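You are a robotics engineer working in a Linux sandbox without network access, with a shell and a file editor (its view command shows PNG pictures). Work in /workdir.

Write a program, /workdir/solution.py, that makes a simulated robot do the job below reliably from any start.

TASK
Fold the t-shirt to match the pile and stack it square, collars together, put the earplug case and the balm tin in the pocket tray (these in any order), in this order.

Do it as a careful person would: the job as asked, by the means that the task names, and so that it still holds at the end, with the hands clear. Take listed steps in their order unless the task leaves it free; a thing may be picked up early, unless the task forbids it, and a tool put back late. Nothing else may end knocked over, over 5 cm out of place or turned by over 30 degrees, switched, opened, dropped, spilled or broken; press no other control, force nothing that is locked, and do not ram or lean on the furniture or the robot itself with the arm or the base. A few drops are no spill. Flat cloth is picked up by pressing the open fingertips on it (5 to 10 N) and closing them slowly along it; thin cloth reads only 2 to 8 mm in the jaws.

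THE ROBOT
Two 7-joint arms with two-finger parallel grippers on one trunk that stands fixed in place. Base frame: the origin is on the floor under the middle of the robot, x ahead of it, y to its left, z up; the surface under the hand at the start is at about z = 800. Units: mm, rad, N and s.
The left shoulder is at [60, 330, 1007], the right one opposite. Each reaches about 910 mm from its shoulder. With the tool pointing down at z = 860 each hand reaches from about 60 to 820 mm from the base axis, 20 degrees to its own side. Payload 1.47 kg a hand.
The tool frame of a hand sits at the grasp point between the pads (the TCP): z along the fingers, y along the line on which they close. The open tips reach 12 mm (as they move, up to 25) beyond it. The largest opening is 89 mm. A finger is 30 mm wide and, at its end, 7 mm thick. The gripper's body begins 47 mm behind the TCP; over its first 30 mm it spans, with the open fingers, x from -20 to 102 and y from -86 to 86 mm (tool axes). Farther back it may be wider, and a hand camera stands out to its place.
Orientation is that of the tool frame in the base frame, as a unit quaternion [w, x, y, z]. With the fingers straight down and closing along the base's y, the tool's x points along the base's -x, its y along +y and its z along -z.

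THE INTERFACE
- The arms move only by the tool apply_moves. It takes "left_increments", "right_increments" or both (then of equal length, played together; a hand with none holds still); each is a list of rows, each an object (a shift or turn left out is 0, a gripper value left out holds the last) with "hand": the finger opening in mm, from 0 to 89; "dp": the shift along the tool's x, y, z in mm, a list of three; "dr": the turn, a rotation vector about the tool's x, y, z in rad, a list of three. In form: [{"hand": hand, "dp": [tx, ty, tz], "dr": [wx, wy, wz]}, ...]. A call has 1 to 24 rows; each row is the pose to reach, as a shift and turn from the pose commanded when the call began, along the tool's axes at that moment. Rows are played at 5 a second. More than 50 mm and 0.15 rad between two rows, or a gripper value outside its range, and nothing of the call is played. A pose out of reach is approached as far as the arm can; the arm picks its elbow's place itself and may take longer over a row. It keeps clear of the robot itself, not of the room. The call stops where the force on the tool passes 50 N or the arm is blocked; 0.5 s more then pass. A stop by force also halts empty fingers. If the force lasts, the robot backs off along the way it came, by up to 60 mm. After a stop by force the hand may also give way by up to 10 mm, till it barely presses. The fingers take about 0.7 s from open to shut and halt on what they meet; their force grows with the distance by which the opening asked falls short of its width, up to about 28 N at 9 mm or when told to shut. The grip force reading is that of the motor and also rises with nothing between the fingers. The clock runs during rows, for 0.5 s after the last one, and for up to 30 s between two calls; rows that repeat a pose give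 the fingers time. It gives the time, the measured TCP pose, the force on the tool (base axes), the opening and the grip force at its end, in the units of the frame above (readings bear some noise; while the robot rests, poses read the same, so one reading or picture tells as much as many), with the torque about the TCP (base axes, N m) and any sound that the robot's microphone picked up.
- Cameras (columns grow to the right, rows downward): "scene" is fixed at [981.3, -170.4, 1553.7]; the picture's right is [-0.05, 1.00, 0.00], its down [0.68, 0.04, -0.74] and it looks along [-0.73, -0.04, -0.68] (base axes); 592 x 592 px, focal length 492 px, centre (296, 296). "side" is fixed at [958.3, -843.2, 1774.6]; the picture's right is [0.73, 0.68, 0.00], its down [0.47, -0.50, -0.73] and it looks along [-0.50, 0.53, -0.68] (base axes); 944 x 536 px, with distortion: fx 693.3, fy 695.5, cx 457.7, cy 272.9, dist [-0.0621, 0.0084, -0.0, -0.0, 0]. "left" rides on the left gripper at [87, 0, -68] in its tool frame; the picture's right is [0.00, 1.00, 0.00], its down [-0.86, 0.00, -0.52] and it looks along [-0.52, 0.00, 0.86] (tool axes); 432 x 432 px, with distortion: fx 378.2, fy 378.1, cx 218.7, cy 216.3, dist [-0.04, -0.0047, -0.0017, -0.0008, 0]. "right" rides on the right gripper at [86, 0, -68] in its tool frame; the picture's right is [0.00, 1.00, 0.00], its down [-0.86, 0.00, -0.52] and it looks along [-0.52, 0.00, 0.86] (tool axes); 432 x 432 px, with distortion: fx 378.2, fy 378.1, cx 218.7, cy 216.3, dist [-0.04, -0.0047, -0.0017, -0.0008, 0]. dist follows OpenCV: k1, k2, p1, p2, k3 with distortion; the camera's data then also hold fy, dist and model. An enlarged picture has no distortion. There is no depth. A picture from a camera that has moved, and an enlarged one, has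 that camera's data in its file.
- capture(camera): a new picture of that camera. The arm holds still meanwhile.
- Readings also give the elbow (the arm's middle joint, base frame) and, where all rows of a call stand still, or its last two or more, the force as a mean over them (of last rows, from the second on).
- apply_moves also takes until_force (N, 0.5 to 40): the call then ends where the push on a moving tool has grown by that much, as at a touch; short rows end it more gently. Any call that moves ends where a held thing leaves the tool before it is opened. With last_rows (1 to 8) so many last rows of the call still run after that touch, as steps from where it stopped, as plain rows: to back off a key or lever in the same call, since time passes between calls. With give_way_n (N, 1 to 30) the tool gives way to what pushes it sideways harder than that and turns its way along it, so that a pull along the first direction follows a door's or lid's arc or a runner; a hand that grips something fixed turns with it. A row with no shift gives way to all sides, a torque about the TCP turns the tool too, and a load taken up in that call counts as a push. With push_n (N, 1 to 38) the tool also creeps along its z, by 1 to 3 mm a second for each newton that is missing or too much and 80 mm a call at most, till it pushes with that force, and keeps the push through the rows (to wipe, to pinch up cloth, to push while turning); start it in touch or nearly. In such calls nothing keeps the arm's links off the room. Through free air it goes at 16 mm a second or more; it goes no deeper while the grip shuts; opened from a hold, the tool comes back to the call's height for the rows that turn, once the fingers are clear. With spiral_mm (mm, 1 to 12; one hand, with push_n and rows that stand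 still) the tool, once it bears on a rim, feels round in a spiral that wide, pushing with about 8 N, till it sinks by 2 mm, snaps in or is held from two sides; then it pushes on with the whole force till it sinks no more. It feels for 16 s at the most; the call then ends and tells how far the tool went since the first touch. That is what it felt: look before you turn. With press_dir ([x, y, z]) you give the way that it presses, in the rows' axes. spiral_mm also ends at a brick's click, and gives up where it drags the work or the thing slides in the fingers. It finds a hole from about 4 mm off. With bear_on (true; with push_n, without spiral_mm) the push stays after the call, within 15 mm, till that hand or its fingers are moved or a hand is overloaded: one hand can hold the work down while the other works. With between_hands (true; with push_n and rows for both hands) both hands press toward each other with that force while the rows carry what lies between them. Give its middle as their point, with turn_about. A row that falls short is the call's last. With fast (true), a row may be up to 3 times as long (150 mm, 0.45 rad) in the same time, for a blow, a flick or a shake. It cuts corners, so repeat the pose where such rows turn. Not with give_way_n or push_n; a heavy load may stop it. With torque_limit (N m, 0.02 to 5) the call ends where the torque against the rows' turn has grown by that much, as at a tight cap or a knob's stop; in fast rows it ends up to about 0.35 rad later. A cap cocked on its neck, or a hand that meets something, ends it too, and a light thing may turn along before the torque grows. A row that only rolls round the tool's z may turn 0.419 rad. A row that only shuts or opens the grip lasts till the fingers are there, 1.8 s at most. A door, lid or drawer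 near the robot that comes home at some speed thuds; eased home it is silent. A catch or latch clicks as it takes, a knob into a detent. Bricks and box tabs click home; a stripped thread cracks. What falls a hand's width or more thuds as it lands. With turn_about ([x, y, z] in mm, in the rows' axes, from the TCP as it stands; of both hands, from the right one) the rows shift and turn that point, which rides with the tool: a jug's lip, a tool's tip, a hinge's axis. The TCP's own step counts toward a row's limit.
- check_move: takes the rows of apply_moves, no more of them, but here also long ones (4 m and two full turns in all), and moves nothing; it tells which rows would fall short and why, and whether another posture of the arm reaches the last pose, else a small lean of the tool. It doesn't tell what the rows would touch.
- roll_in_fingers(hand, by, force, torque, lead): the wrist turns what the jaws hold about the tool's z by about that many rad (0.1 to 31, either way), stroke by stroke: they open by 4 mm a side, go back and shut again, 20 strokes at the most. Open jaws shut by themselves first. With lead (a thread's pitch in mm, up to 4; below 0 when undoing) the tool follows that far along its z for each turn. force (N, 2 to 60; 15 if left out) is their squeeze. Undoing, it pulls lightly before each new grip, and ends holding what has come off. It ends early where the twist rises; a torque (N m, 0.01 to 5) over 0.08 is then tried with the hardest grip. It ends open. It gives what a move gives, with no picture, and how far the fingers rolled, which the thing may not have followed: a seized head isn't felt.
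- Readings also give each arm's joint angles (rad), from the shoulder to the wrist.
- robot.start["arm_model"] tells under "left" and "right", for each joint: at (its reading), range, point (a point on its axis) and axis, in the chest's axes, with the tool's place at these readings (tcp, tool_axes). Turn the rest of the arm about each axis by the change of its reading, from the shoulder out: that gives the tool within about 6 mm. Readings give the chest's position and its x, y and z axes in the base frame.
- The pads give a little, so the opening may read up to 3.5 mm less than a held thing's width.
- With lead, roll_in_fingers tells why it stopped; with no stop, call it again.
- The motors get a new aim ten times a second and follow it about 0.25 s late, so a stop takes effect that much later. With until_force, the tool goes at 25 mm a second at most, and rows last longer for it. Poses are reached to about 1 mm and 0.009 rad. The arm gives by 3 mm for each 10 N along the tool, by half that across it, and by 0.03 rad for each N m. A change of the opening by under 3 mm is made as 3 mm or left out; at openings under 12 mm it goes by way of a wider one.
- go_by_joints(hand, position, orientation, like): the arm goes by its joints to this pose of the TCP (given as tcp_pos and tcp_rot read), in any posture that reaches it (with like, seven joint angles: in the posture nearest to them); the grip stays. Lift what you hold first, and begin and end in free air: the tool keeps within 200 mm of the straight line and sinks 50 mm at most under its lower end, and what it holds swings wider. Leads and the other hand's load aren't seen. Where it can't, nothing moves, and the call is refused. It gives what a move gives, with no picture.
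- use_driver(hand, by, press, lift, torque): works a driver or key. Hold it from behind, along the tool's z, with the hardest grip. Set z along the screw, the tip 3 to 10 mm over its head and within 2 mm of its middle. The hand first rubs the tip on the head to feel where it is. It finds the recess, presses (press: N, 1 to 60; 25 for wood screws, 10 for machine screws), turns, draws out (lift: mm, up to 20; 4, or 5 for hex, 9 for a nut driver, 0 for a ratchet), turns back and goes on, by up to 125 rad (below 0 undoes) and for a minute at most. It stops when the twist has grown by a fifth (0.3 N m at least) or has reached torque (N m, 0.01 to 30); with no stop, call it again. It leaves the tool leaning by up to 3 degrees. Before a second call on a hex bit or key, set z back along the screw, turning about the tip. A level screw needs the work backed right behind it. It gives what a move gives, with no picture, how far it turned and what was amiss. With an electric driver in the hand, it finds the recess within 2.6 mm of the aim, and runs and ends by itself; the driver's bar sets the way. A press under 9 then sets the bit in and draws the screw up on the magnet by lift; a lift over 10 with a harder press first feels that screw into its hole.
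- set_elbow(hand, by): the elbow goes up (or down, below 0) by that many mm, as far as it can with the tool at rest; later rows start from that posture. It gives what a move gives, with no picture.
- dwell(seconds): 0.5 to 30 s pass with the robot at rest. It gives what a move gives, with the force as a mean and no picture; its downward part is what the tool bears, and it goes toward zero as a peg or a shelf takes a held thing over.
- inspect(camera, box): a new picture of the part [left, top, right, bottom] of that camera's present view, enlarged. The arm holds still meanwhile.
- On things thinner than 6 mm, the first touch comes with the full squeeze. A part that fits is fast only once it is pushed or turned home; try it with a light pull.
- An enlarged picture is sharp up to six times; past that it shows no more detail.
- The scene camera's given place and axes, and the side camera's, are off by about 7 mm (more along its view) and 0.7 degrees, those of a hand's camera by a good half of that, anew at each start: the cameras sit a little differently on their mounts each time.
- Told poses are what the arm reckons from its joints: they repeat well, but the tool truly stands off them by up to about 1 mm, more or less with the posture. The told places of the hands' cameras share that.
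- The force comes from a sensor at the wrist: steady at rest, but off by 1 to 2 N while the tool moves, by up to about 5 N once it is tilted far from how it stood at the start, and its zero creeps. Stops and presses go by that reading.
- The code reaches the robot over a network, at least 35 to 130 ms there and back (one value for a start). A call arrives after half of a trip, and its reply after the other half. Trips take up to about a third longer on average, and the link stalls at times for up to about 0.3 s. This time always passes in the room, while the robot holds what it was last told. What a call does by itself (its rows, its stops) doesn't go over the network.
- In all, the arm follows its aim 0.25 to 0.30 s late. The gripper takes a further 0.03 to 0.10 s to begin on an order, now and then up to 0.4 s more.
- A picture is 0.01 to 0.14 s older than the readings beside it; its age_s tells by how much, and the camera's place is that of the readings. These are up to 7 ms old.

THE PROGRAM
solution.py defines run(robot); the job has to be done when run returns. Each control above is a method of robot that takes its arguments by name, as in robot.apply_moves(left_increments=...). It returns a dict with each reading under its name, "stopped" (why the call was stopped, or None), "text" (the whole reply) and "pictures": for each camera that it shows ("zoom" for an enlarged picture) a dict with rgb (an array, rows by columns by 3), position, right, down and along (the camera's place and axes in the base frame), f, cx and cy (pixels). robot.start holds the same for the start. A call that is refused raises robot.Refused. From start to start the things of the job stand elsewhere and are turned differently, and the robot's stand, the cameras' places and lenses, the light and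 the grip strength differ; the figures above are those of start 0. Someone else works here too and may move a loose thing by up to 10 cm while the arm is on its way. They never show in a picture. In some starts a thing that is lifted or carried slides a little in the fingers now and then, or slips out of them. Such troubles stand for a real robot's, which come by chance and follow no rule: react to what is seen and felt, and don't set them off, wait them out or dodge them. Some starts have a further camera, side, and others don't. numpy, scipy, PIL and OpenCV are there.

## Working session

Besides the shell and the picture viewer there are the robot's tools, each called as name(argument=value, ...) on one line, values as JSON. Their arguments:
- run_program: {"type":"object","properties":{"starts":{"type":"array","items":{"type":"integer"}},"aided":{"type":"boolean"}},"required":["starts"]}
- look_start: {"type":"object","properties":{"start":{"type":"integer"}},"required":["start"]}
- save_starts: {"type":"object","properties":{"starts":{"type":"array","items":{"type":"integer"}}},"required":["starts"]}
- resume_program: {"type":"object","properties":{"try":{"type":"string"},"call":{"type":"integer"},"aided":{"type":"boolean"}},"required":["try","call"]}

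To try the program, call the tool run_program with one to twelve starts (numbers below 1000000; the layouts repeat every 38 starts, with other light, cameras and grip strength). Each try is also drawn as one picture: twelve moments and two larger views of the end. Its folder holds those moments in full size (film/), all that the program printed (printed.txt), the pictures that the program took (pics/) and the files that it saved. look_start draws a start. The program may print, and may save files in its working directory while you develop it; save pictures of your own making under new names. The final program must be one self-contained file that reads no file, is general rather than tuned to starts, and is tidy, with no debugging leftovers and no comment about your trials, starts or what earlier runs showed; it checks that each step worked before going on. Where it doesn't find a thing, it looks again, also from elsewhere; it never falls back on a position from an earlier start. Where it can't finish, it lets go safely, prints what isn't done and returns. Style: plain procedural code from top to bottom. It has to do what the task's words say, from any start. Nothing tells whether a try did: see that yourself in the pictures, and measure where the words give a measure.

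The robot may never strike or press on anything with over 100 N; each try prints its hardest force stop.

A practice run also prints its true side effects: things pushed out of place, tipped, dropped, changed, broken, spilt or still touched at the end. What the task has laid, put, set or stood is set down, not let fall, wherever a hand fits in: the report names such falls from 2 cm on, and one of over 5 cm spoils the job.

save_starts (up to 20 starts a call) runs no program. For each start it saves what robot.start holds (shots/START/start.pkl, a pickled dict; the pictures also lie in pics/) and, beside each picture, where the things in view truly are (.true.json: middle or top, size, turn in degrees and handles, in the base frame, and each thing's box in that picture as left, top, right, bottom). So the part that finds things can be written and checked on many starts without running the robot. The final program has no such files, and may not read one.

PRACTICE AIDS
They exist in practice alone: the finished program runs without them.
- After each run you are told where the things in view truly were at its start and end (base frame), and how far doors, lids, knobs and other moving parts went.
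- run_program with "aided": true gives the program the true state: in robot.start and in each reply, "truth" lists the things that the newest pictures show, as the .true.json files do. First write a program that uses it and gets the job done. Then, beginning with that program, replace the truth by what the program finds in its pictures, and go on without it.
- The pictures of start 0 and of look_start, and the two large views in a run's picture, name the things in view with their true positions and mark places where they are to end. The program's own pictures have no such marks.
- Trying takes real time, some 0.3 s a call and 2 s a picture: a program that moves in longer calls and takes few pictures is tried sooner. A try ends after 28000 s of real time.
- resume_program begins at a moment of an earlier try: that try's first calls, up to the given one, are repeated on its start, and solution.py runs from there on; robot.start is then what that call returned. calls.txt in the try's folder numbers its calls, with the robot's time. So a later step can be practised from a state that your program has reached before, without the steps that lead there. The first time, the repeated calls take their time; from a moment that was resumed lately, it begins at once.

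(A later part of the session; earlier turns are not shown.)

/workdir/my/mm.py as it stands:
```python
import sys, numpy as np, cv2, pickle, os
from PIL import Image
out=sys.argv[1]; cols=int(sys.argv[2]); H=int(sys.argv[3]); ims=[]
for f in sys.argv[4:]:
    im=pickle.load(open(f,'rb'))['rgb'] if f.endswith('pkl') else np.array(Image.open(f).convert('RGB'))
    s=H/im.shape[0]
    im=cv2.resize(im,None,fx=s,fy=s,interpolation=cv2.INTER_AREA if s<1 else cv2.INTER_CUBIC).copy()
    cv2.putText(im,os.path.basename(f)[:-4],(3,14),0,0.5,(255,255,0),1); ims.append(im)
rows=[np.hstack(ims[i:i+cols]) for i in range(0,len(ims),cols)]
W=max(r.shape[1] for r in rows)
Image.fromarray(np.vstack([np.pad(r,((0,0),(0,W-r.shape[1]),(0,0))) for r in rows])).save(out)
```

run_program(starts=[76,77,78,80,81,82,83,84,85,86,87,103], aided=true)

```text
start 76: the program ran to its end; ended at 80 s after 41 calls; force stops 0; side effects: crew pile was pushed out of place; crew pile is still touched; crew tee is still touched; picture: runs/017_start76/film.png
truly, at the start (base frame, mm): blue crew t-shirt middle [480.0, -499.0, 845.0], its own corners (two of the hem, then the upper outer ends) [[373.0, -510.0, 808.0], [492.0, -492.0, 801.0], [379.0, -567.0, 801.0], [406.0, -442.0, 801.0]], the middle of its top edge [609.0, -528.0, 803.0], 11% lying open; earplug case middle [461.0, 128.0, 810.0], turned -61.0 degrees; pocket tray top [355.0, 95.0, 804.0], turned -97.0 degrees; balm tin middle [456.0, 17.0, 810.0], turned -90.0 degrees; pocket tray middle [355.0, 95.0, 812.0], turned -97.0 degrees; drill driver chuck middle [737.0, -40.0, 1007.0], turned to -0.0 degrees (shut 0.0, open 360.0)
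truly, at the end (base frame, mm): blue crew t-shirt middle [458.0, -536.0, 1143.0], its own corners (two of the hem, then the upper outer ends) [[403.0, -506.0, 1052.0], [428.0, -532.0, 1032.0], [487.0, -608.0, 956.0], [429.0, -479.0, 961.0]], the middle of its top edge [550.0, -588.0, 1016.0], 9% lying open; earplug case middle [461.0, 128.0, 810.0], turned -61.0 degrees; pocket tray top [355.0, 95.0, 804.0], turned -97.0 degrees; balm tin middle [456.0, 17.0, 810.0], turned -90.0 degrees; folded crew t-shirt middle [535.0, -330.0, 828.0], turned -88.0 degrees; folded crew t-shirt middle [541.0, -336.0, 809.0], turned -90.0 degrees; drill driver chuck middle [737.0, -40.0, 1007.0], turned to -0.0 degrees (shut 0.0, open 360.0); drill driver battery release button middle [806.0, -40.0, 838.0], slid to -0.0 (shut 0.0, open 4.0); pocket tray middle [355.0, 95.0, 812.0], turned -97.0 degrees; drill driver trigger middle [832.0, -40.0, 959.0], slid to -0.0 (shut 0.0, open 8.0); drill driver battery middle [865.0, -40.0, 826.0], turned 90.0 degrees; drill driver middle [845.0, -40.0, 944.0], turned 90.0 degrees; drill driver direction switch middle [862.0, -44.0, 974.0], slid to 0.0 (shut 0.0, open 8.0)
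truly, parts that move: drill driver chuck turns from 0 (shut) to 360 (open) degrees: -0 at the start, -0 to -0 on the way, -0 at the end; glue gun trigger slides from 0 (shut) to 12 (open) mm: -0 at the start, -0 to -0 on the way, -0 at the end; glue gun switch turns from -8 (shut) to 8 (open) degrees: -8 at the start, -8 to -8 on the way, -8 at the end; fluted dowel slides from 0 (shut) to 25 (open) mm: 0 at the start, 0 to 0 on the way, 0 at the end; drill driver trigger slides from 0 (shut) to 8 (open) mm: -0 at the start, -0 to -0 on the way, -0 at the end; drill driver battery release button slides from 0 (shut) to 4 (open) mm: -0 at the start, -0 to -0 on the way, -0 at the end; drill driver direction switch slides from 0 (shut) to 8 (open) mm: 0 at the start, 0 to 0 on the way, 0 at the end

start 77: the program ran to its end; ended at 84 s after 44 calls; force stops 0; side effects: crew pile was pushed out of place; crew pile is still touched; crew tee is still touched; picture: runs/017_start77/film.png
truly, at the start (base frame, mm): blue crew t-shirt middle [462.0, -534.0, 845.0], its own corners (two of the hem, then the upper outer ends) [[354.0, -541.0, 808.0], [473.0, -527.0, 801.0], [358.0, -598.0, 801.0], [390.0, -473.0, 801.0]], the middle of its top edge [589.0, -567.0, 803.0], 12% lying open; earplug case middle [458.0, 48.0, 810.0], turned -88.0 degrees; pocket tray top [370.0, 14.0, 804.0], turned -88.0 degrees; balm tin middle [483.0, -41.0, 810.0], turned -97.0 degrees; pocket tray middle [370.0, 14.0, 812.0], turned -88.0 degrees; drill driver chuck middle [737.0, -90.0, 1007.0], turned to -0.0 degrees (shut 0.0, open 360.0)
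truly, at the end (base frame, mm): blue crew t-shirt middle [461.0, -533.0, 1141.0], its own corners (two of the hem, then the upper outer ends) [[418.0, -503.0, 1056.0], [373.0, -562.0, 1013.0], [470.0, -589.0, 945.0], [454.0, -469.0, 966.0]], the middle of its top edge [552.0, -555.0, 1017.0], 8% lying open; earplug case middle [458.0, 48.0, 810.0], turned -88.0 degrees; pocket tray top [370.0, 14.0, 804.0], turned -88.0 degrees; balm tin middle [483.0, -41.0, 810.0], turned -97.0 degrees; folded crew t-shirt middle [532.0, -333.0, 828.0], turned -87.0 degrees; folded crew t-shirt middle [537.0, -338.0, 809.0], turned -89.0 degrees; pocket tray middle [370.0, 14.0, 812.0], turned -88.0 degrees; drill driver chuck middle [737.0, -90.0, 1007.0], turned to -0.0 degrees (shut 0.0, open 360.0); drill driver battery release button middle [806.0, -90.0, 838.0], slid to -0.0 (shut 0.0, open 4.0); drill driver trigger middle [832.0, -90.0, 959.0], slid to -0.0 (shut 0.0, open 8.0); drill driver battery middle [865.0, -90.0, 826.0], turned 90.0 degrees; drill driver middle [845.0, -90.0, 944.0], turned 90.0 degrees; drill driver direction switch middle [862.0, -94.0, 974.0], slid to 0.0 (shut 0.0, open 8.0)
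truly, parts that move: drill driver chuck turns from 0 (shut) to 360 (open) degrees: -0 at the start, -0 to -0 on the way, -0 at the end; glue gun trigger slides from 0 (shut) to 12 (open) mm: -0 at the start, -0 to -0 on the way, -0 at the end; glue gun switch turns from -8 (shut) to 8 (open) degrees: -8 at the start, -8 to -8 on the way, -8 at the end; fluted dowel slides from 0 (shut) to 25 (open) mm: 0 at the start, 0 to 0 on the way, 0 at the end; drill driver trigger slides from 0 (shut) to 8 (open) mm: -0 at the start, -0 to -0 on the way, -0 at the end; drill driver battery release button slides from 0 (shut) to 4 (open) mm: -0 at the start, -0 to -0 on the way, -0 at the end; drill driver direction switch slides from 0 (shut) to 8 (open) mm: 0 at the start, 0 to 0 on the way, 0 at the end

start 78: the program ran to its end; ended at 79 s after 41 calls; force stops 0; side effects: crew pile was pushed out of place; crew pile is still touched; crew tee is still touched; picture: runs/017_start78/film.png
truly, at the start (base frame, mm): blue crew t-shirt middle [347.0, -491.0, 845.0], its own corners (two of the hem, then the upper outer ends) [[240.0, -500.0, 808.0], [359.0, -485.0, 801.0], [244.0, -556.0, 802.0], [275.0, -432.0, 801.0]], the middle of its top edge [475.0, -524.0, 803.0], 11% lying open; earplug case middle [455.0, 133.0, 810.0], turned -73.0 degrees; pocket tray top [316.0, 116.0, 804.0], turned -84.0 degrees; balm tin middle [427.0, 25.0, 810.0], turned -95.0 degrees; pocket tray middle [316.0, 116.0, 812.0], turned -84.0 degrees; drill driver chuck middle [687.0, -40.0, 1007.0], turned to -0.0 degrees (shut 0.0, open 360.0)
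truly, at the end (base frame, mm): blue crew t-shirt middle [454.0, -538.0, 1136.0], its own corners (two of the hem, then the upper outer ends) [[406.0, -513.0, 1047.0], [366.0, -584.0, 1019.0], [479.0, -593.0, 943.0], [438.0, -482.0, 954.0]], the middle of its top edge [536.0, -532.0, 1000.0], 9% lying open; earplug case middle [455.0, 133.0, 810.0], turned -73.0 degrees; pocket tray top [316.0, 116.0, 804.0], turned -84.0 degrees; balm tin middle [427.0, 25.0, 810.0], turned -95.0 degrees; folded crew t-shirt middle [517.0, -317.0, 828.0], turned -81.0 degrees; folded crew t-shirt middle [521.0, -315.0, 809.0], turned -83.0 degrees; drill driver chuck middle [687.0, -40.0, 1007.0], turned to -0.0 degrees (shut 0.0, open 360.0); drill driver battery release button middle [756.0, -40.0, 838.0], slid to -0.0 (shut 0.0, open 4.0); drill driver trigger middle [782.0, -40.0, 959.0], slid to -0.0 (shut 0.0, open 8.0); drill driver battery middle [815.0, -40.0, 826.0], turned 90.0 degrees; drill driver middle [795.0, -40.0, 944.0], turned 90.0 degrees; drill driver direction switch middle [812.0, -44.0, 974.0], slid to 0.0 (shut 0.0, open 8.0); pocket tray middle [316.0, 116.0, 812.0], turned -84.0 degrees
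truly, parts that move: drill driver chuck turns from 0 (shut) to 360 (open) degrees: -0 at the start, -0 to -0 on the way, -0 at the end; glue gun trigger slides from 0 (shut) to 12 (open) mm: -0 at the start, -0 to -0 on the way, -0 at the end; glue gun switch turns from -8 (shut) to 8 (open) degrees: -8 at the start, -8 to -8 on the way, -8 at the end; fluted dowel slides from 0 (shut) to 25 (open) mm: 0 at the start, 0 to 0 on the way, 0 at the end; drill driver trigger slides from 0 (shut) to 8 (open) mm: -0 at the start, -0 to -0 on the way, -0 at the end; drill driver battery release button slides from 0 (shut) to 4 (open) mm: -0 at the start, -0 to -0 on the way, -0 at the end; drill driver direction switch slides from 0 (shut) to 8 (open) mm: 0 at the start, 0 to 0 on the way, 0 at the end

start 80: the program ran to its end; ended at 80 s after 42 calls; force stops 0; side effects: crew pile was pushed out of place; crew pile is still touched; crew tee is still touched; picture: runs/017_start80/film.png
truly, at the start (base frame, mm): blue crew t-shirt middle [438.0, -509.0, 845.0], its own corners (two of the hem, then the upper outer ends) [[331.0, -518.0, 808.0], [450.0, -503.0, 801.0], [335.0, -573.0, 802.0], [366.0, -450.0, 801.0]], the middle of its top edge [566.0, -542.0, 803.0], 11% lying open; earplug case middle [560.0, 136.0, 810.0], turned -92.0 degrees; pocket tray top [423.0, 128.0, 804.0], turned -79.0 degrees; balm tin middle [545.0, 31.0, 810.0], turned -116.0 degrees; pocket tray middle [423.0, 128.0, 812.0], turned -79.0 degrees; drill driver chuck middle [787.0, -40.0, 1007.0], turned to -0.0 degrees (shut 0.0, open 360.0)
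truly, at the end (base frame, mm): blue crew t-shirt middle [457.0, -539.0, 1145.0], its own corners (two of the hem, then the upper outer ends) [[398.0, -501.0, 1052.0], [447.0, -522.0, 1104.0], [459.0, -624.0, 946.0], [442.0, -471.0, 950.0]], the middle of its top edge [546.0, -562.0, 1009.0], 9% lying open; earplug case middle [560.0, 136.0, 810.0], turned -92.0 degrees; pocket tray top [423.0, 128.0, 804.0], turned -79.0 degrees; balm tin middle [545.0, 31.0, 810.0], turned -116.0 degrees; folded crew t-shirt middle [551.0, -266.0, 828.0], turned -93.0 degrees; folded crew t-shirt middle [556.0, -279.0, 809.0], turned -96.0 degrees; drill driver chuck middle [787.0, -40.0, 1007.0], turned to -0.0 degrees (shut 0.0, open 360.0); pocket tray middle [423.0, 128.0, 812.0], turned -79.0 degrees; drill driver battery release button middle [856.0, -40.0, 838.0], slid to -0.0 (shut 0.0, open 4.0); drill driver trigger middle [882.0, -40.0, 959.0], slid to -0.0 (shut 0.0, open 8.0); drill driver battery middle [915.0, -40.0, 826.0], turned 90.0 degrees; drill driver middle [895.0, -40.0, 944.0], turned 90.0 degrees
truly, parts that move: drill driver chuck turns from 0 (shut) to 360 (open) degrees: -0 at the start, -0 to -0 on the way, -0 at the end; drill driver battery release button slides from 0 (shut) to 4 (open) mm: -0 at the start, -0 to -0 on the way, -0 at the end; drill driver trigger slides from 0 (shut) to 8 (open) mm: -0 at the start, -0 to -0 on the way, -0 at the end

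start 81: the program ran to its end; ended at 322 s after 162 calls; force stops 0; side effects: none; picture: runs/017_start81/film.png
truly, at the start (base frame, mm): blue crew t-shirt middle [501.0, -472.0, 845.0], its own corners (two of the hem, then the upper outer ends) [[395.0, -491.0, 808.0], [512.0, -464.0, 801.0], [405.0, -546.0, 801.0], [423.0, -420.0, 801.0]], the middle of its top edge [631.0, -491.0, 803.0], 12% lying open; earplug case middle [525.0, 161.0, 810.0], turned -68.0 degrees; pocket tray top [398.0, 164.0, 804.0], turned -106.0 degrees; balm tin middle [526.0, 74.0, 810.0], turned -64.0 degrees; pocket tray middle [398.0, 164.0, 812.0], turned -106.0 degrees; drill driver chuck middle [787.0, 10.0, 1007.0], turned to -0.0 degrees (shut 0.0, open 360.0)
truly, at the end (base frame, mm): blue crew t-shirt middle [437.0, -726.0, 821.0], its own corners (two of the hem, then the upper outer ends) [[319.0, -694.0, 565.0], [426.0, -633.0, 841.0], [549.0, -717.0, 840.0], [584.0, -755.0, 844.0]], the middle of its top edge [689.0, -750.0, 841.0], 33% lying open; earplug case middle [408.0, 193.0, 814.0], turned -106.0 degrees; pocket tray top [399.0, 164.0, 804.0], turned -106.0 degrees; balm tin middle [393.0, 136.0, 814.0], turned -79.0 degrees; pocket tray middle [399.0, 164.0, 812.0], turned -106.0 degrees; drill driver chuck middle [787.0, 10.0, 1007.0], turned to -0.0 degrees (shut 0.0, open 360.0); folded crew t-shirt middle [533.0, -714.0, 829.0], turned -87.0 degrees; folded crew t-shirt middle [538.0, -714.0, 809.0], turned -88.0 degrees
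truly, parts that move: drill driver chuck turns from 0 (shut) to 360 (open) degrees: -0 at the start, -0 to -0 on the way, -0 at the end; drill driver trigger slides from 0 (shut) to 8 (open) mm: -0 at the start, -0 to -0 on the way, -0 at the end; drill driver battery release button slides from 0 (shut) to 4 (open) mm: -0 at the start, -0 to -0 on the way, -0 at the end; drill driver direction switch slides from 0 (shut) to 8 (open) mm: 0 at the start, 0 to 0 on the way, 0 at the end; arbor press ram slides from 0 (shut) to 40 (open) mm: -0 at the start, -0 to -0 on the way, -0 at the end; fluted dowel slides from 0 (shut) to 25 (open) mm: 0 at the start, 0 to 0 on the way, 0 at the end

start 82: the program ran to its end; ended at 84 s after 43 calls; force stops 0; side effects: crew pile was pushed out of place; crew pile is still touched; crew tee is still touched; picture: runs/017_start82/film.png
truly, at the start (base frame, mm): blue crew t-shirt middle [449.0, -580.0, 845.0], its own corners (two of the hem, then the upper outer ends) [[341.0, -582.0, 808.0], [461.0, -574.0, 801.0], [342.0, -639.0, 801.0], [380.0, -516.0, 801.0]], the middle of its top edge [574.0, -620.0, 803.0], 12% lying open; earplug case middle [480.0, 40.0, 810.0], turned -64.0 degrees; pocket tray top [368.0, -1.0, 804.0], turned -76.0 degrees; balm tin middle [511.0, -108.0, 810.0], turned -71.0 degrees; pocket tray middle [368.0, -1.0, 812.0], turned -76.0 degrees
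truly, at the end (base frame, mm): blue crew t-shirt middle [458.0, -538.0, 1135.0], its own corners (two of the hem, then the upper outer ends) [[417.0, -499.0, 1046.0], [378.0, -544.0, 1022.0], [473.0, -608.0, 936.0], [452.0, -478.0, 956.0]], the middle of its top edge [548.0, -589.0, 1006.0], 9% lying open; earplug case middle [480.0, 40.0, 810.0], turned -64.0 degrees; pocket tray top [368.0, -1.0, 804.0], turned -76.0 degrees; balm tin middle [511.0, -108.0, 810.0], turned -71.0 degrees; folded crew t-shirt middle [516.0, -357.0, 828.0], turned -91.0 degrees; folded crew t-shirt middle [522.0, -367.0, 809.0], turned -94.0 degrees; pocket tray middle [368.0, -1.0, 812.0], turned -76.0 degrees; drill driver chuck middle [737.0, -140.0, 1007.0], turned to -0.0 degrees (shut 0.0, open 360.0); drill driver battery release button middle [806.0, -140.0, 838.0], slid to -0.0 (shut 0.0, open 4.0); drill driver trigger middle [832.0, -140.0, 959.0], slid to -0.0 (shut 0.0, open 8.0); drill driver battery middle [865.0, -140.0, 826.0], turned 90.0 degrees; drill driver middle [845.0, -140.0, 944.0], turned 90.0 degrees; drill driver direction switch middle [862.0, -144.0, 974.0], slid to 0.0 (shut 0.0, open 8.0)
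truly, parts that move: drill driver chuck turns from 0 (shut) to 360 (open) degrees: -0 at the start, -0 to -0 on the way, -0 at the end; drill driver trigger slides from 0 (shut) to 8 (open) mm: -0 at the start, -0 to -0 on the way, -0 at the end; drill driver battery release button slides from 0 (shut) to 4 (open) mm: -0 at the start, -0 to -0 on the way, -0 at the end; drill driver direction switch slides from 0 (shut) to 8 (open) mm: 0 at the start, 0 to 0 on the way, 0 at the end

start 83: the program ran to its end; ended at 90 s after 44 calls; force stops 0; side effects: crew pile was pushed out of place; crew pile is still touched; crew tee is still touched; picture: runs/017_start83/film.png
truly, at the start (base frame, mm): blue crew t-shirt middle [476.0, -537.0, 845.0], its own corners (two of the hem, then the upper outer ends) [[368.0, -543.0, 808.0], [487.0, -531.0, 801.0], [371.0, -600.0, 801.0], [405.0, -476.0, 801.0]], the middle of its top edge [602.0, -573.0, 803.0], 11% lying open; earplug case middle [533.0, 87.0, 810.0], turned -85.0 degrees; pocket tray top [411.0, 33.0, 804.0], turned -119.0 degrees; balm tin middle [526.0, -60.0, 810.0], turned -95.0 degrees; pocket tray middle [411.0, 33.0, 812.0], turned -119.0 degrees; drill driver chuck middle [787.0, -90.0, 1007.0], turned to -0.0 degrees (shut 0.0, open 360.0); drill driver trigger middle [882.0, -90.0, 959.0], slid to -0.0 (shut 0.0, open 8.0)
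truly, at the end (base frame, mm): blue crew t-shirt middle [456.0, -536.0, 1133.0], its own corners (two of the hem, then the upper outer ends) [[403.0, -497.0, 1057.0], [404.0, -535.0, 1023.0], [476.0, -615.0, 935.0], [441.0, -471.0, 953.0]], the middle of its top edge [549.0, -573.0, 1006.0], 9% lying open; earplug case middle [533.0, 87.0, 810.0], turned -85.0 degrees; pocket tray top [411.0, 33.0, 804.0], turned -119.0 degrees; balm tin middle [526.0, -60.0, 810.0], turned -95.0 degrees; folded crew t-shirt middle [536.0, -329.0, 828.0], turned -87.0 degrees; folded crew t-shirt middle [541.0, -334.0, 809.0], turned -90.0 degrees; pocket tray middle [411.0, 33.0, 812.0], turned -119.0 degrees; drill driver chuck middle [787.0, -90.0, 1007.0], turned to -0.0 degrees (shut 0.0, open 360.0); drill driver battery release button middle [856.0, -90.0, 838.0], slid to -0.0 (shut 0.0, open 4.0); drill driver trigger middle [882.0, -90.0, 959.0], slid to -0.0 (shut 0.0, open 8.0)
truly, parts that move: drill driver chuck turns from 0 (shut) to 360 (open) degrees: -0 at the start, -0 to -0 on the way, -0 at the end; drill driver trigger slides from 0 (shut) to 8 (open) mm: -0 at the start, -0 to -0 on the way, -0 at the end; glue gun trigger slides from 0 (shut) to 12 (open) mm: -0 at the start, -0 to -0 on the way, -0 at the end; glue gun switch turns from -8 (shut) to 8 (open) degrees: -8 at the start, -8 to -8 on the way, -8 at the end; fluted dowel slides from 0 (shut) to 25 (open) mm: 0 at the start, 0 to 0 on the way, 0 at the end; drill driver battery release button slides from 0 (shut) to 4 (open) mm: -0 at the start, -0 to -0 on the way, -0 at the end

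start 84: the program ran to its end; ended at 81 s after 40 calls; force stops 0; side effects: crew pile was pushed out of place; crew pile is still touched; crew tee is still touched; picture: runs/017_start84/film.png
truly, at the start (base frame, mm): blue crew t-shirt middle [562.0, -657.0, 845.0], its own corners (two of the hem, then the upper outer ends) [[456.0, -671.0, 808.0], [573.0, -649.0, 801.0], [463.0, -728.0, 801.0], [486.0, -602.0, 801.0]], the middle of its top edge [691.0, -681.0, 803.0], 12% lying open; earplug case middle [593.0, -25.0, 810.0], turned -117.0 degrees; pocket tray top [479.0, -67.0, 804.0], turned -96.0 degrees; balm tin middle [596.0, -161.0, 810.0], turned -68.0 degrees
truly, at the end (base frame, mm): blue crew t-shirt middle [453.0, -538.0, 1134.0], its own corners (two of the hem, then the upper outer ends) [[405.0, -495.0, 1049.0], [389.0, -539.0, 1027.0], [471.0, -603.0, 934.0], [450.0, -474.0, 955.0]], the middle of its top edge [533.0, -591.0, 1003.0], 9% lying open; earplug case middle [593.0, -25.0, 810.0], turned -117.0 degrees; pocket tray top [479.0, -67.0, 804.0], turned -96.0 degrees; balm tin middle [596.0, -161.0, 810.0], turned -68.0 degrees; folded crew t-shirt middle [531.0, -362.0, 828.0], turned -91.0 degrees; folded crew t-shirt middle [536.0, -380.0, 809.0], turned -93.0 degrees; pocket tray middle [479.0, -67.0, 812.0], turned -96.0 degrees
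truly, parts that move: drill driver chuck turns from 0 (shut) to 360 (open) degrees: -0 at the start, -0 to -0 on the way, -0 at the end; drill driver battery release button slides from 0 (shut) to 4 (open) mm: -0 at the start, -0 to -0 on the way, -0 at the end

start 85: the program ran to its end; ended at 80 s after 43 calls; force stops 0; side effects: crew pile was pushed out of place; crew pile is still touched; crew tee is still touched; picture: runs/017_start85/film.png
truly, at the start (base frame, mm): blue crew t-shirt middle [536.0, -487.0, 845.0], its own corners (two of the hem, then the upper outer ends) [[428.0, -493.0, 808.0], [547.0, -480.0, 801.0], [431.0, -549.0, 801.0], [464.0, -426.0, 801.0]], the middle of its top edge [662.0, -521.0, 803.0], 11% lying open; earplug case middle [560.0, 103.0, 810.0], turned -61.0 degrees; pocket tray top [441.0, 76.0, 804.0], turned -98.0 degrees; balm tin middle [579.0, -6.0, 810.0], turned -65.0 degrees
truly, at the end (base frame, mm): blue crew t-shirt middle [452.0, -538.0, 1134.0], its own corners (two of the hem, then the upper outer ends) [[401.0, -498.0, 1052.0], [378.0, -544.0, 1023.0], [457.0, -602.0, 934.0], [448.0, -475.0, 956.0]], the middle of its top edge [532.0, -608.0, 1007.0], 9% lying open; earplug case middle [560.0, 103.0, 810.0], turned -61.0 degrees; pocket tray top [441.0, 76.0, 804.0], turned -98.0 degrees; balm tin middle [579.0, -6.0, 810.0], turned -65.0 degrees; folded crew t-shirt middle [557.0, -279.0, 828.0], turned -90.0 degrees; folded crew t-shirt middle [563.0, -287.0, 809.0], turned -93.0 degrees; pocket tray middle [441.0, 76.0, 812.0], turned -98.0 degrees; drill driver chuck middle [837.0, -40.0, 1007.0], turned to -0.0 degrees (shut 0.0, open 360.0); drill driver battery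 release button middle [906.0, -40.0, 838.0], slid to -0.0 (shut 0.0, open 4.0)
truly, parts that move: drill driver chuck turns from 0 (shut) to 360 (open) degrees: -0 at the start, -0 to -0 on the way, -0 at the end; drill driver trigger slides from 0 (shut) to 8 (open) mm: -0 at the start, -0 to -0 on the way, -0 at the end; drill driver battery release button slides from 0 (shut) to 4 (open) mm: -0 at the start, -0 to -0 on the way, -0 at the end

start 86: the program ran to its end; ended at 86 s after 43 calls; force stops 0; side effects: crew pile was pushed out of place; crew pile is still touched; crew tee is still touched; picture: runs/017_start86/film.png
truly, at the start (base frame, mm): blue crew t-shirt middle [468.0, -648.0, 845.0], its own corners (two of the hem, then the upper outer ends) [[360.0, -654.0, 808.0], [479.0, -641.0, 801.0], [363.0, -711.0, 801.0], [396.0, -587.0, 801.0]], the middle of its top edge [594.0, -682.0, 803.0], 12% lying open; earplug case middle [504.0, -73.0, 810.0], turned -107.0 degrees; pocket tray top [373.0, -54.0, 804.0], turned -78.0 degrees; balm tin middle [506.0, -150.0, 810.0], turned -83.0 degrees; pocket tray middle [373.0, -54.0, 812.0], turned -78.0 degrees
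truly, at the end (base frame, mm): blue crew t-shirt middle [459.0, -535.0, 1139.0], its own corners (two of the hem, then the upper outer ends) [[408.0, -500.0, 1049.0], [398.0, -547.0, 1017.0], [467.0, -604.0, 952.0], [451.0, -474.0, 957.0]], the middle of its top edge [526.0, -604.0, 1011.0], 8% lying open; earplug case middle [504.0, -73.0, 810.0], turned -107.0 degrees; pocket tray top [373.0, -54.0, 804.0], turned -78.0 degrees; balm tin middle [506.0, -150.0, 810.0], turned -83.0 degrees; folded crew t-shirt middle [493.0, -386.0, 828.0], turned -91.0 degrees; folded crew t-shirt middle [499.0, -395.0, 809.0], turned -93.0 degrees; pocket tray middle [373.0, -54.0, 812.0], turned -78.0 degrees; drill driver chuck middle [737.0, -190.0, 1007.0], turned to -0.0 degrees (shut 0.0, open 360.0); drill driver battery release button middle [806.0, -190.0, 838.0], slid to -0.0 (shut 0.0, open 4.0)
truly, parts that move: drill driver chuck turns from 0 (shut) to 360 (open) degrees: -0 at the start, -0 to -0 on the way, -0 at the end; glue gun trigger slides from 0 (shut) to 12 (open) mm: -0 at the start, -0 to -0 on the way, -0 at the end; glue gun switch turns from -8 (shut) to 8 (open) degrees: -8 at the start, -8 to -8 on the way, -8 at the end; fluted dowel slides from 0 (shut) to 25 (open) mm: 0 at the start, 0 to 0 on the way, 0 at the end; drill driver trigger slides from 0 (shut) to 8 (open) mm: -0 at the start, -0 to -0 on the way, -0 at the end; drill driver battery release button slides from 0 (shut) to 4 (open) mm: -0 at the start, -0 to -0 on the way, -0 at the end; drill driver direction switch slides from 0 (shut) to 8 (open) mm: 0 at the start, 0 to 0 on the way, 0 at the end

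start 87: the program ran to its end; ended at 88 s after 43 calls; force stops 0; side effects: crew pile was pushed out of place; crew pile is still touched; crew tee is still touched; picture: runs/017_start87/film.png
truly, at the start (base frame, mm): blue crew t-shirt middle [458.0, -665.0, 845.0], its own corners (two of the hem, then the upper outer ends) [[350.0, -676.0, 808.0], [469.0, -658.0, 801.0], [356.0, -733.0, 801.0], [383.0, -608.0, 801.0]], the middle of its top edge [586.0, -694.0, 803.0], 11% lying open; earplug case middle [520.0, -17.0, 810.0], turned -114.0 degrees; pocket tray top [388.0, -47.0, 804.0], turned -86.0 degrees; balm tin middle [544.0, -158.0, 810.0], turned -115.0 degrees; pocket tray middle [388.0, -47.0, 812.0], turned -86.0 degrees; drill driver chuck middle [787.0, -190.0, 1007.0], turned to -0.0 degrees (shut 0.0, open 360.0)
truly, at the end (base frame, mm): blue crew t-shirt middle [458.0, -536.0, 1134.0], its own corners (two of the hem, then the upper outer ends) [[395.0, -500.0, 1052.0], [429.0, -531.0, 1031.0], [479.0, -608.0, 938.0], [430.0, -476.0, 953.0]], the middle of its top edge [561.0, -567.0, 1002.0], 9% lying open; earplug case middle [520.0, -17.0, 810.0], turned -114.0 degrees; pocket tray top [388.0, -47.0, 804.0], turned -86.0 degrees; balm tin middle [544.0, -158.0, 810.0], turned -115.0 degrees; folded crew t-shirt middle [504.0, -379.0, 828.0], turned -91.0 degrees; folded crew t-shirt middle [510.0, -388.0, 809.0], turned -93.0 degrees; pocket tray middle [388.0, -47.0, 812.0], turned -86.0 degrees; drill driver chuck middle [787.0, -190.0, 1007.0], turned to -0.0 degrees (shut 0.0, open 360.0)
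truly, parts that move: drill driver chuck turns from 0 (shut) to 360 (open) degrees: -0 at the start, -0 to -0 on the way, -0 at the end; glue gun trigger slides from 0 (shut) to 12 (open) mm: -0 at the start, -0 to -0 on the way, -0 at the end; glue gun switch turns from -8 (shut) to 8 (open) degrees: -8 at the start, -8 to -8 on the way, -8 at the end; fluted dowel slides from 0 (shut) to 25 (open) mm: 0 at the start, 0 to 0 on the way, 0 at the end; arbor press ram slides from 0 (shut) to 40 (open) mm: -0 at the start, -0 to -0 on the way, -0 at the end; drill driver battery release button slides from 0 (shut) to 4 (open) mm: -0 at the start, -0 to -0 on the way, -0 at the end

start 103: the program ran to its end; ended at 80 s after 41 calls; force stops 0; side effects: crew pile was pushed out of place; crew pile is still touched; crew tee is still touched; picture: runs/017_start103/film.png
truly, at the start (base frame, mm): blue crew t-shirt middle [343.0, -437.0, 845.0], its own corners (two of the hem, then the upper outer ends) [[236.0, -446.0, 808.0], [355.0, -430.0, 801.0], [241.0, -503.0, 801.0], [271.0, -378.0, 801.0]], the middle of its top edge [471.0, -468.0, 803.0], 11% lying open; earplug case middle [448.0, 159.0, 810.0], turned -70.0 degrees; pocket tray top [309.0, 125.0, 804.0], turned -76.0 degrees; balm tin middle [451.0, 77.0, 810.0], turned -78.0 degrees; drill driver chuck middle [687.0, 10.0, 1007.0], turned to -0.0 degrees (shut 0.0, open 360.0); pocket tray middle [309.0, 125.0, 812.0], turned -76.0 degrees
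truly, at the end (base frame, mm): blue crew t-shirt middle [451.0, -539.0, 1134.0], its own corners (two of the hem, then the upper outer ends) [[381.0, -515.0, 1049.0], [388.0, -569.0, 1026.0], [488.0, -603.0, 937.0], [425.0, -488.0, 953.0]], the middle of its top edge [549.0, -578.0, 1007.0], 9% lying open; earplug case middle [448.0, 159.0, 810.0], turned -70.0 degrees; pocket tray top [309.0, 125.0, 804.0], turned -76.0 degrees; balm tin middle [451.0, 77.0, 810.0], turned -78.0 degrees; folded crew t-shirt middle [514.0, -297.0, 828.0], turned -81.0 degrees; folded crew t-shirt middle [519.0, -295.0, 809.0], turned -84.0 degrees; drill driver chuck middle [687.0, 10.0, 1007.0], turned to -0.0 degrees (shut 0.0, open 360.0); drill driver battery release button middle [756.0, 10.0, 838.0], slid to -0.0 (shut 0.0, open 4.0); drill driver battery middle [815.0, 10.0, 826.0], turned 90.0 degrees; drill driver middle [795.0, 10.0, 944.0], turned 90.0 degrees; pocket tray middle [309.0, 125.0, 812.0], turned -76.0 degrees
truly, parts that move: drill driver chuck turns from 0 (shut) to 360 (open) degrees: -0 at the start, -0 to -0 on the way, -0 at the end; glue gun trigger slides from 0 (shut) to 12 (open) mm: -0 at the start, -0 to -0 on the way, -0 at the end; glue gun switch turns from -8 (shut) to 8 (open) degrees: -8 at the start, -8 to -8 on the way, -8 at the end; drill driver battery release button slides from 0 (shut) to 4 (open) mm: -0 at the start, -0 to -0 on the way, -0 at the end
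```

```bash
cd /workdir; for k in 76 77 84 103; do tail -5 runs/017_start$k/log.txt | sed 's/array//g' | cut -c1-330; echo; done; grep -h "VS origin\|VS tray\|pile vision" runs/017_start{76,77,84,85}/log.txt | sed 's/array//g; s/np.float64//g' | cut -c1-150
```

```text
[621 75.8]     l[ 502. -328.  859.] F[ 0.  0. -0.] g88.7 r[ 431. -540. 1350.] F[ 0. -0. -2.] g7.5 
[649 77.4]     l[ 503. -329.  852.] F[-7.  9. 22.] g89.3 r[ 430. -540. 1350.] F[ 0. -0. -1.] g7.5 
[649 77.4] sink -7
[682 79.3]     l[ 512. -289.  855.] F[-1.  2.  3.] g89.3 r[ 431. -540. 1350.] F[ 0. -0. -1.] g7.5 stopped in row 4 (left hand): the arm was blocked (hand on something outside); the commanded pose is now the measured one
[682 79.3] TROUBLE stopped in row 4 (left hand): the arm was blocked (hand on something outside); the commanded pose is now the measured one

[640 79.6]     l[ 467. -353.  857.] F[-0.  0.  0.] g88.8 r[ 430. -540. 1350.] F[ 0.  0. -1.] g7.2 
[668 81.2]     l[ 467. -354.  853.] F[-6. 11. 23.] g89.2 r[ 429. -539. 1350.] F[ 0.  0. -2.] g7.2 
[668 81.2] sink -7
[712 83.6]     l[ 478. -264.  855.] F[-1.  2.  4.] g89.7 r[ 430. -539. 1350.] F[ 0.  0. -2.] g7.2 stopped in row 6 (left hand): the arm was blocked (hand on something outside); the commanded pose is now the measured one
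[712 83.6] TROUBLE stopped in row 6 (left hand): the arm was blocked (hand on something outside); the commanded pose is now the measured one

[632 76.2]     l[ 438. -414.  861.] F[-1.  0.  1.] g88.8 r[ 430. -538. 1349.] F[ 0.  0. -1.] g7.3 
[663 77.8]     l[ 439. -415.  853.] F[-6.  9. 20.] g89.3 r[ 430. -538. 1350.] F[ 0. -0. -2.] g7.3 
[663 77.8] sink -8
[712 80.5]     l[ 420. -259.  855.] F[-2.  2.  5.] g89.3 r[ 430. -538. 1349.] F[ 0. -0. -2.] g7.3 stopped in row 8 (left hand): the arm was blocked (hand on something outside); the commanded pose is now the measured one
[712 80.5] TROUBLE stopped in row 8 (left hand): the arm was blocked (hand on something outside); the commanded pose is now the measured one

[665 75.7]     l[ 460. -300.  859.] F[ 0. -0.  0.] g88.8 r[ 430. -540. 1350.] F[-0. -0. -1.] g6.9 
[688 77.3]     l[ 461. -301.  851.] F[-6. 10. 24.] g89.7 r[ 429. -539. 1350.] F[-0. -0. -1.] g6.9 
[688 77.3] sink -7
[716 79.3]     l[ 496. -275.  852.] F[1. 2. 4.] g89.7 r[ 430. -540. 1350.] F[ 0. -0. -1.] g6.9 stopped in row 4 (left hand): the arm was blocked; the commanded pose is now the measured one
[716 79.3] TROUBLE stopped in row 4 (left hand): the arm was blocked; the commanded pose is now the measured one

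[36 17.4] VS origin [259. -33.] err [2. 7.]
[36 17.4] VS tray [357.  97.] err [2. 2.]
[76 40.4] pile vision (([ 510., -735.]), (7.133857864748404)) err None
[81 42.8] pile vision (([ 511., -736.]), (7.024169822349176)) err (([1., 0.]), (1.0))
[262 56.1] pile vision (([ 526., -367.]), (2.652249964340123)) err (([0., 1.]), (0.7))
[53 23.9] VS origin [265. -85.] err [8. 5.]
[54 23.9] VS tray [373.  15.] err [3. 1.]
[99 45.1] pile vision (([ 512., -781.]), (7.424729336389915)) err None
[104 46.7] pile vision (([ 513., -784.]), (7.312292899921536)) err (([1., 0.]), (0.3))
[259 60.0] pile vision (([ 524., -420.]), (3.6745390458214406)) err (([1., 0.]), (-0.3))
[37 19.3] VS origin [ 362. -181.] err [5. 9.]
[38 19.3] VS tray [482. -65.] err [3. 2.]
[76 40.5] pile vision (([ 578., -911.]), (2.3197094905510447)) err None
[81 42.1] pile vision (([ 577., -913.]), (2.442443418491619)) err (([ 2., -0.]), (0.4))
[262 57.2] pile vision (([ 552., -516.]), (-0.22226659690980777)) err (([2., 0.]), (-0.2))
[46 20.4] VS origin [363. -36.] err [6. 4.]
[46 20.4] VS tray [443.  76.] err [2. 0.]
[88 39.9] pile vision (([ 601., -742.]), (0.2763179462728214)) err None
[93 41.6] pile vision (([ 601., -741.]), (0.26403514522058785)) err (([ 1., -0.]), (0.3))
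[258 56.0] pile vision (([ 580., -369.]), (-1.2674154836277596)) err (([2., 0.]), (-0.3))
```

```bash
cd /workdir; sed -n '/===== lay1/,/===== puttin/p' runs/017_start81/log.txt | sed 's/array//g; s/np.float64//g' | grep -v "missing\|truth {" | cut -c1-210 | grep -v "g88.*g88" | head -60; ls runs/017_start81/*.pkl | tr '\n' ' '
```

```text
[1186 118.0] ===== lay1
[1234 122.7]     l[643. -42. 896.] F[ 0. -2.  0.] g2.8 r[ 633. -765.  895.] F[-0.  1.  0.] g5.2 
[1251 125.3]     l[646.  20. 954.] F[ 0.  0. -0.] g44.8 r[ 623. -764.  986.] F[0. 0. 0.] g45.2 
[1262 134.6] neck rel chord [-103.   -7.]
[1262 134.6] flat R [-190. -232.] 3.9 L [-190.  228.] -2.9 fold 34 emblem None
[1262 134.6] ===== lay2
[1262 134.6] pinch right [ 475. -597.] 803.0 yaw -90 pitch 0
[1265 137.8] pinch left [ 479. -206.] 842.0 yaw -90 pitch 15
[1269 142.8]     l[ 478. -199.  888.] F[ 0.  0. -0.] g59.6 r[ 474. -598.  846.] F[-0. -0.  0.] g60.3 
[1273 143.8]     l[ 478. -199.  867.] F[-0.  0.  0.] g59.6 r[ 474. -598.  824.] F[ 0. -0.  0.] g60.3 
[1278 144.7]     l[ 478. -199.  866.] F[-1.  1.  4.] g60.1 r[ 475. -598.  822.] F[-1.  0.  3.] g60.3 
[1298 146.7]     l[ 477. -200.  870.] F[-1. -2.  6.] g4.3 r[ 476. -599.  826.] F[0. 0. 6.] g5.6 
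[1338 151.2]     l[ 686. -176. 1251.] F[ 0. -0. -1.] g3.6 r[ 678. -585. 1252.] F[-0.  0. -0.] g4.8 
[1356 153.5]     l[ 686. -156. 1252.] F[ 0. -1. -1.] g3.6 r[ 679. -604. 1252.] F[ 0.  2. -0.] g5.2 stopped in row 8 (right hand): the force on the tool changed by as much as was asked; the commanded pose now li
[1356 153.5] flat half 195 meant 205 taut half 220
[1403 157.7]     l[ 353. -161.  868.] F[ 0. -1.  0.] g3.6 r[ 345. -592.  868.] F[0. 1. 0.] g3.6 
[1417 159.8]     l[ 336. -143.  957.] F[-0.  0.  0.] g44.4 r[ 327. -592.  959.] F[ 0. -0. -0.] g44.4 
[1422 163.2]     l[ 399.  157. 1080.] F[-0.  0.  0.] g88.3 r[ 593. -422. 1149.] F[-0.  0.  0.] g44.4 
[1428 167.2] rel pile [([ 75., 144.]), ([  63., -245.]), ([ -16., -314.]), ([ 57., 185.]), ([168., -80.])] corners [([  74., -312.]), ([ 78., 204.]), ([-187.,  178.]), ([-184., -295.])]
[1429 167.2] TOP emblem (([ -4., -63.]), (-0.3))
[1429 167.2] ===== jfold
[1429 167.2] top 359 far 297
[1429 167.2] pinch right [ 651. -239.] 844.0 yaw -1 pitch 0
[1432 169.4] pinch left [ 378. -234.] 844.0 yaw -1 pitch 8
[1440 175.8]     l[ 375. -234.  891.] F[0. 0. 0.] g44.4 r[ 652. -239.  890.] F[-0. -0.  0.] g44.8 
[1455 177.6]     l[ 375. -233.  870.] F[0. 1. 2.] g44.4 r[ 652. -239.  868.] F[-0.  0.  0.] g44.8 
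[1465 178.4]     l[ 376. -234.  869.] F[-0.  2.  5.] g44.8 r[ 652. -239.  866.] F[-0. -0.  1.] g44.8 
[1474 179.3]     l[ 376. -234.  869.] F[-0.  2.  6.] g45.2 r[ 652. -239.  865.] F[-1. -0.  4.] g44.8 
[1515 181.3]     l[ 374. -236.  870.] F[-0. -1.  7.] g4.1 r[ 652. -239.  866.] F[ 0. -1.  4.] g3.6 
[1594 185.2]     l[ 378. -219. 1147.] F[ 1.  0. -1.] g3.6 r[ 656. -245. 1157.] F[-0. -0. -0.] g3.6 
[1658 187.8]     l[ 377. -255. 1346.] F[ 2.  0. -1.] g3.6 r[ 656. -287. 1354.] F[-2. -0.  0.] g3.6 
[1873 194.4]     l[ 377. -247.  923.] F[ 0. -0. -0.] g3.6 r[ 656. -263.  927.] F[-0. -0. -0.] g3.6 
[1941 196.8]     l[ 378. -197.  878.] F[ 0. -0.  1.] g3.6 r[ 657. -208.  882.] F[-0. -0.  0.] g3.6 
[1952 196.8] LAY 452 500 corners [([ 133., -164.]), ([146., 111.]), ([-233.,   92.]), ([-169., -157.])] neck [162. -35.]
[1971 199.2]     l[ 368. -157.  958.] F[ 0.  0. -0.] g34.4 r[ 657. -196.  975.] F[-0.  0.  0.] g34.4 
[1977 202.0]     l[ 399.  160. 1080.] F[ 0.  0. -0.] g88.3 r[ 594. -423. 1151.] F[0. 0. 0.] g34.4 
[1984 205.6] SLABS [(([ 224., -363.]), -4.0), (([ 222., -338.]), -1.0)]
[1984 205.6] rel pile [([-225.,  -62.]), ([-97.,  89.]), ([23., -2.]), ([ 59., -38.]), ([165., -37.])] corners [([ 133., -164.]), ([142., 117.]), ([-234.,   94.]), ([-169., -158.])]
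[1984 205.6] TOP emblem (([ -7., -28.]), (-2.1))
[1984 205.6] ===== home
[1987 208.1] shove len 260 slant -1 turn 1.4 across -0 room 100
[2079 224.9] SLABS [(([ 218., -593.]), -1.0), (([ 211., -591.]), 0.0)]
[2079 224.9] shove err [-8.  3.] -2.0 home off [ -7. 142.] -2.6 vs truth [-8. -3.]
[2079 224.9] shove len 117 slant 3 turn 2.6 across -23 room 100
[2156 241.5] SLABS [(([ 215., -706.]), 1.0), (([ 209., -705.]), 1.0)]
[2156 241.5] shove err [-8.  1.] -1.6 home off [-12.  26.] -1.6 vs truth [-11.  -4.]
[2156 241.5] shove len 29 slant 20 turn 1.6 across -91 room 100
[2215 257.1] SLABS [(([ 218., -732.]), 0.0), (([ 212., -730.]), 0.0)]
[2215 257.1] shove err [-7.  3.] -2.2 home off [-10.   2.] -2.2 vs truth [-11.  -3.]
[2215 257.1] shove len 10 slant -12 turn 1.8 across -85 room 100
[2354 273.3] SLABS [(([ 224., -730.]), 2.0), (([ 219., -730.]), 3.0)]
[2354 273.3] shove err [-3.  2.] 0.7 home off [-3.  2.] 0.3 vs truth [-12.  -3.]
[2366 280.1] ===== puttin
runs/017_start81/p01_survey_left.pkl runs/017_start81/p02_survey_left.pkl runs/017_start81/p03_survey_left.pkl runs/017_start81/p04_survey_left.pkl runs/017_start81/p05_survey_right.pkl runs/017_start81/p06_survey_right.pkl runs/017_start81/p07_survey_right.pkl runs/017_start81/p08_survey_right.pkl runs/017_start81/p09_fetch_right.pkl runs/017_start81/p10_heap_right.pkl runs/017_start81/p11_air_left.pkl runs/017_start81/p12_air_left.pkl runs/017_start81/p13_layB_right.pkl runs/017_start81/p14_spread_scene.pkl runs/017_start81/p15_lay1_right.pkl runs/017_start81/p16_lay2_right.pkl runs/017_start81/p17_jfold_scene.pkl runs/017_start81/p18_jfold_left.pkl runs/017_start81/p19_jfold_right.pkl runs/017_start81/p20_jfold_scene.pkl runs/017_start81/p21_jfold_right.pkl runs/017_start81/p22_home_right.pkl runs/017_start81/p23_home_right.pkl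 runs/017_start81/p24_home_right.pkl runs/017_start81/p25_home_right.pkl runs/017_start81/p26_home_right.pkl runs/017_start81/p27_puttin_left.pkl runs/017_start81/p28_puttin_left.pkl runs/017_start81/p29_puttin_left.pkl runs/017_start81/p30_putcase_left.pkl runs/017_start81/p31_putcase_left.pkl runs/017_start81/p32_putcase_left.pkl 
```

```bash
cd /workdir; python3 my/mm.py my/v.png 3 480 runs/017_start81/p{16,17,18,19,20,21}_*.pkl
```

```text
(no output)
```

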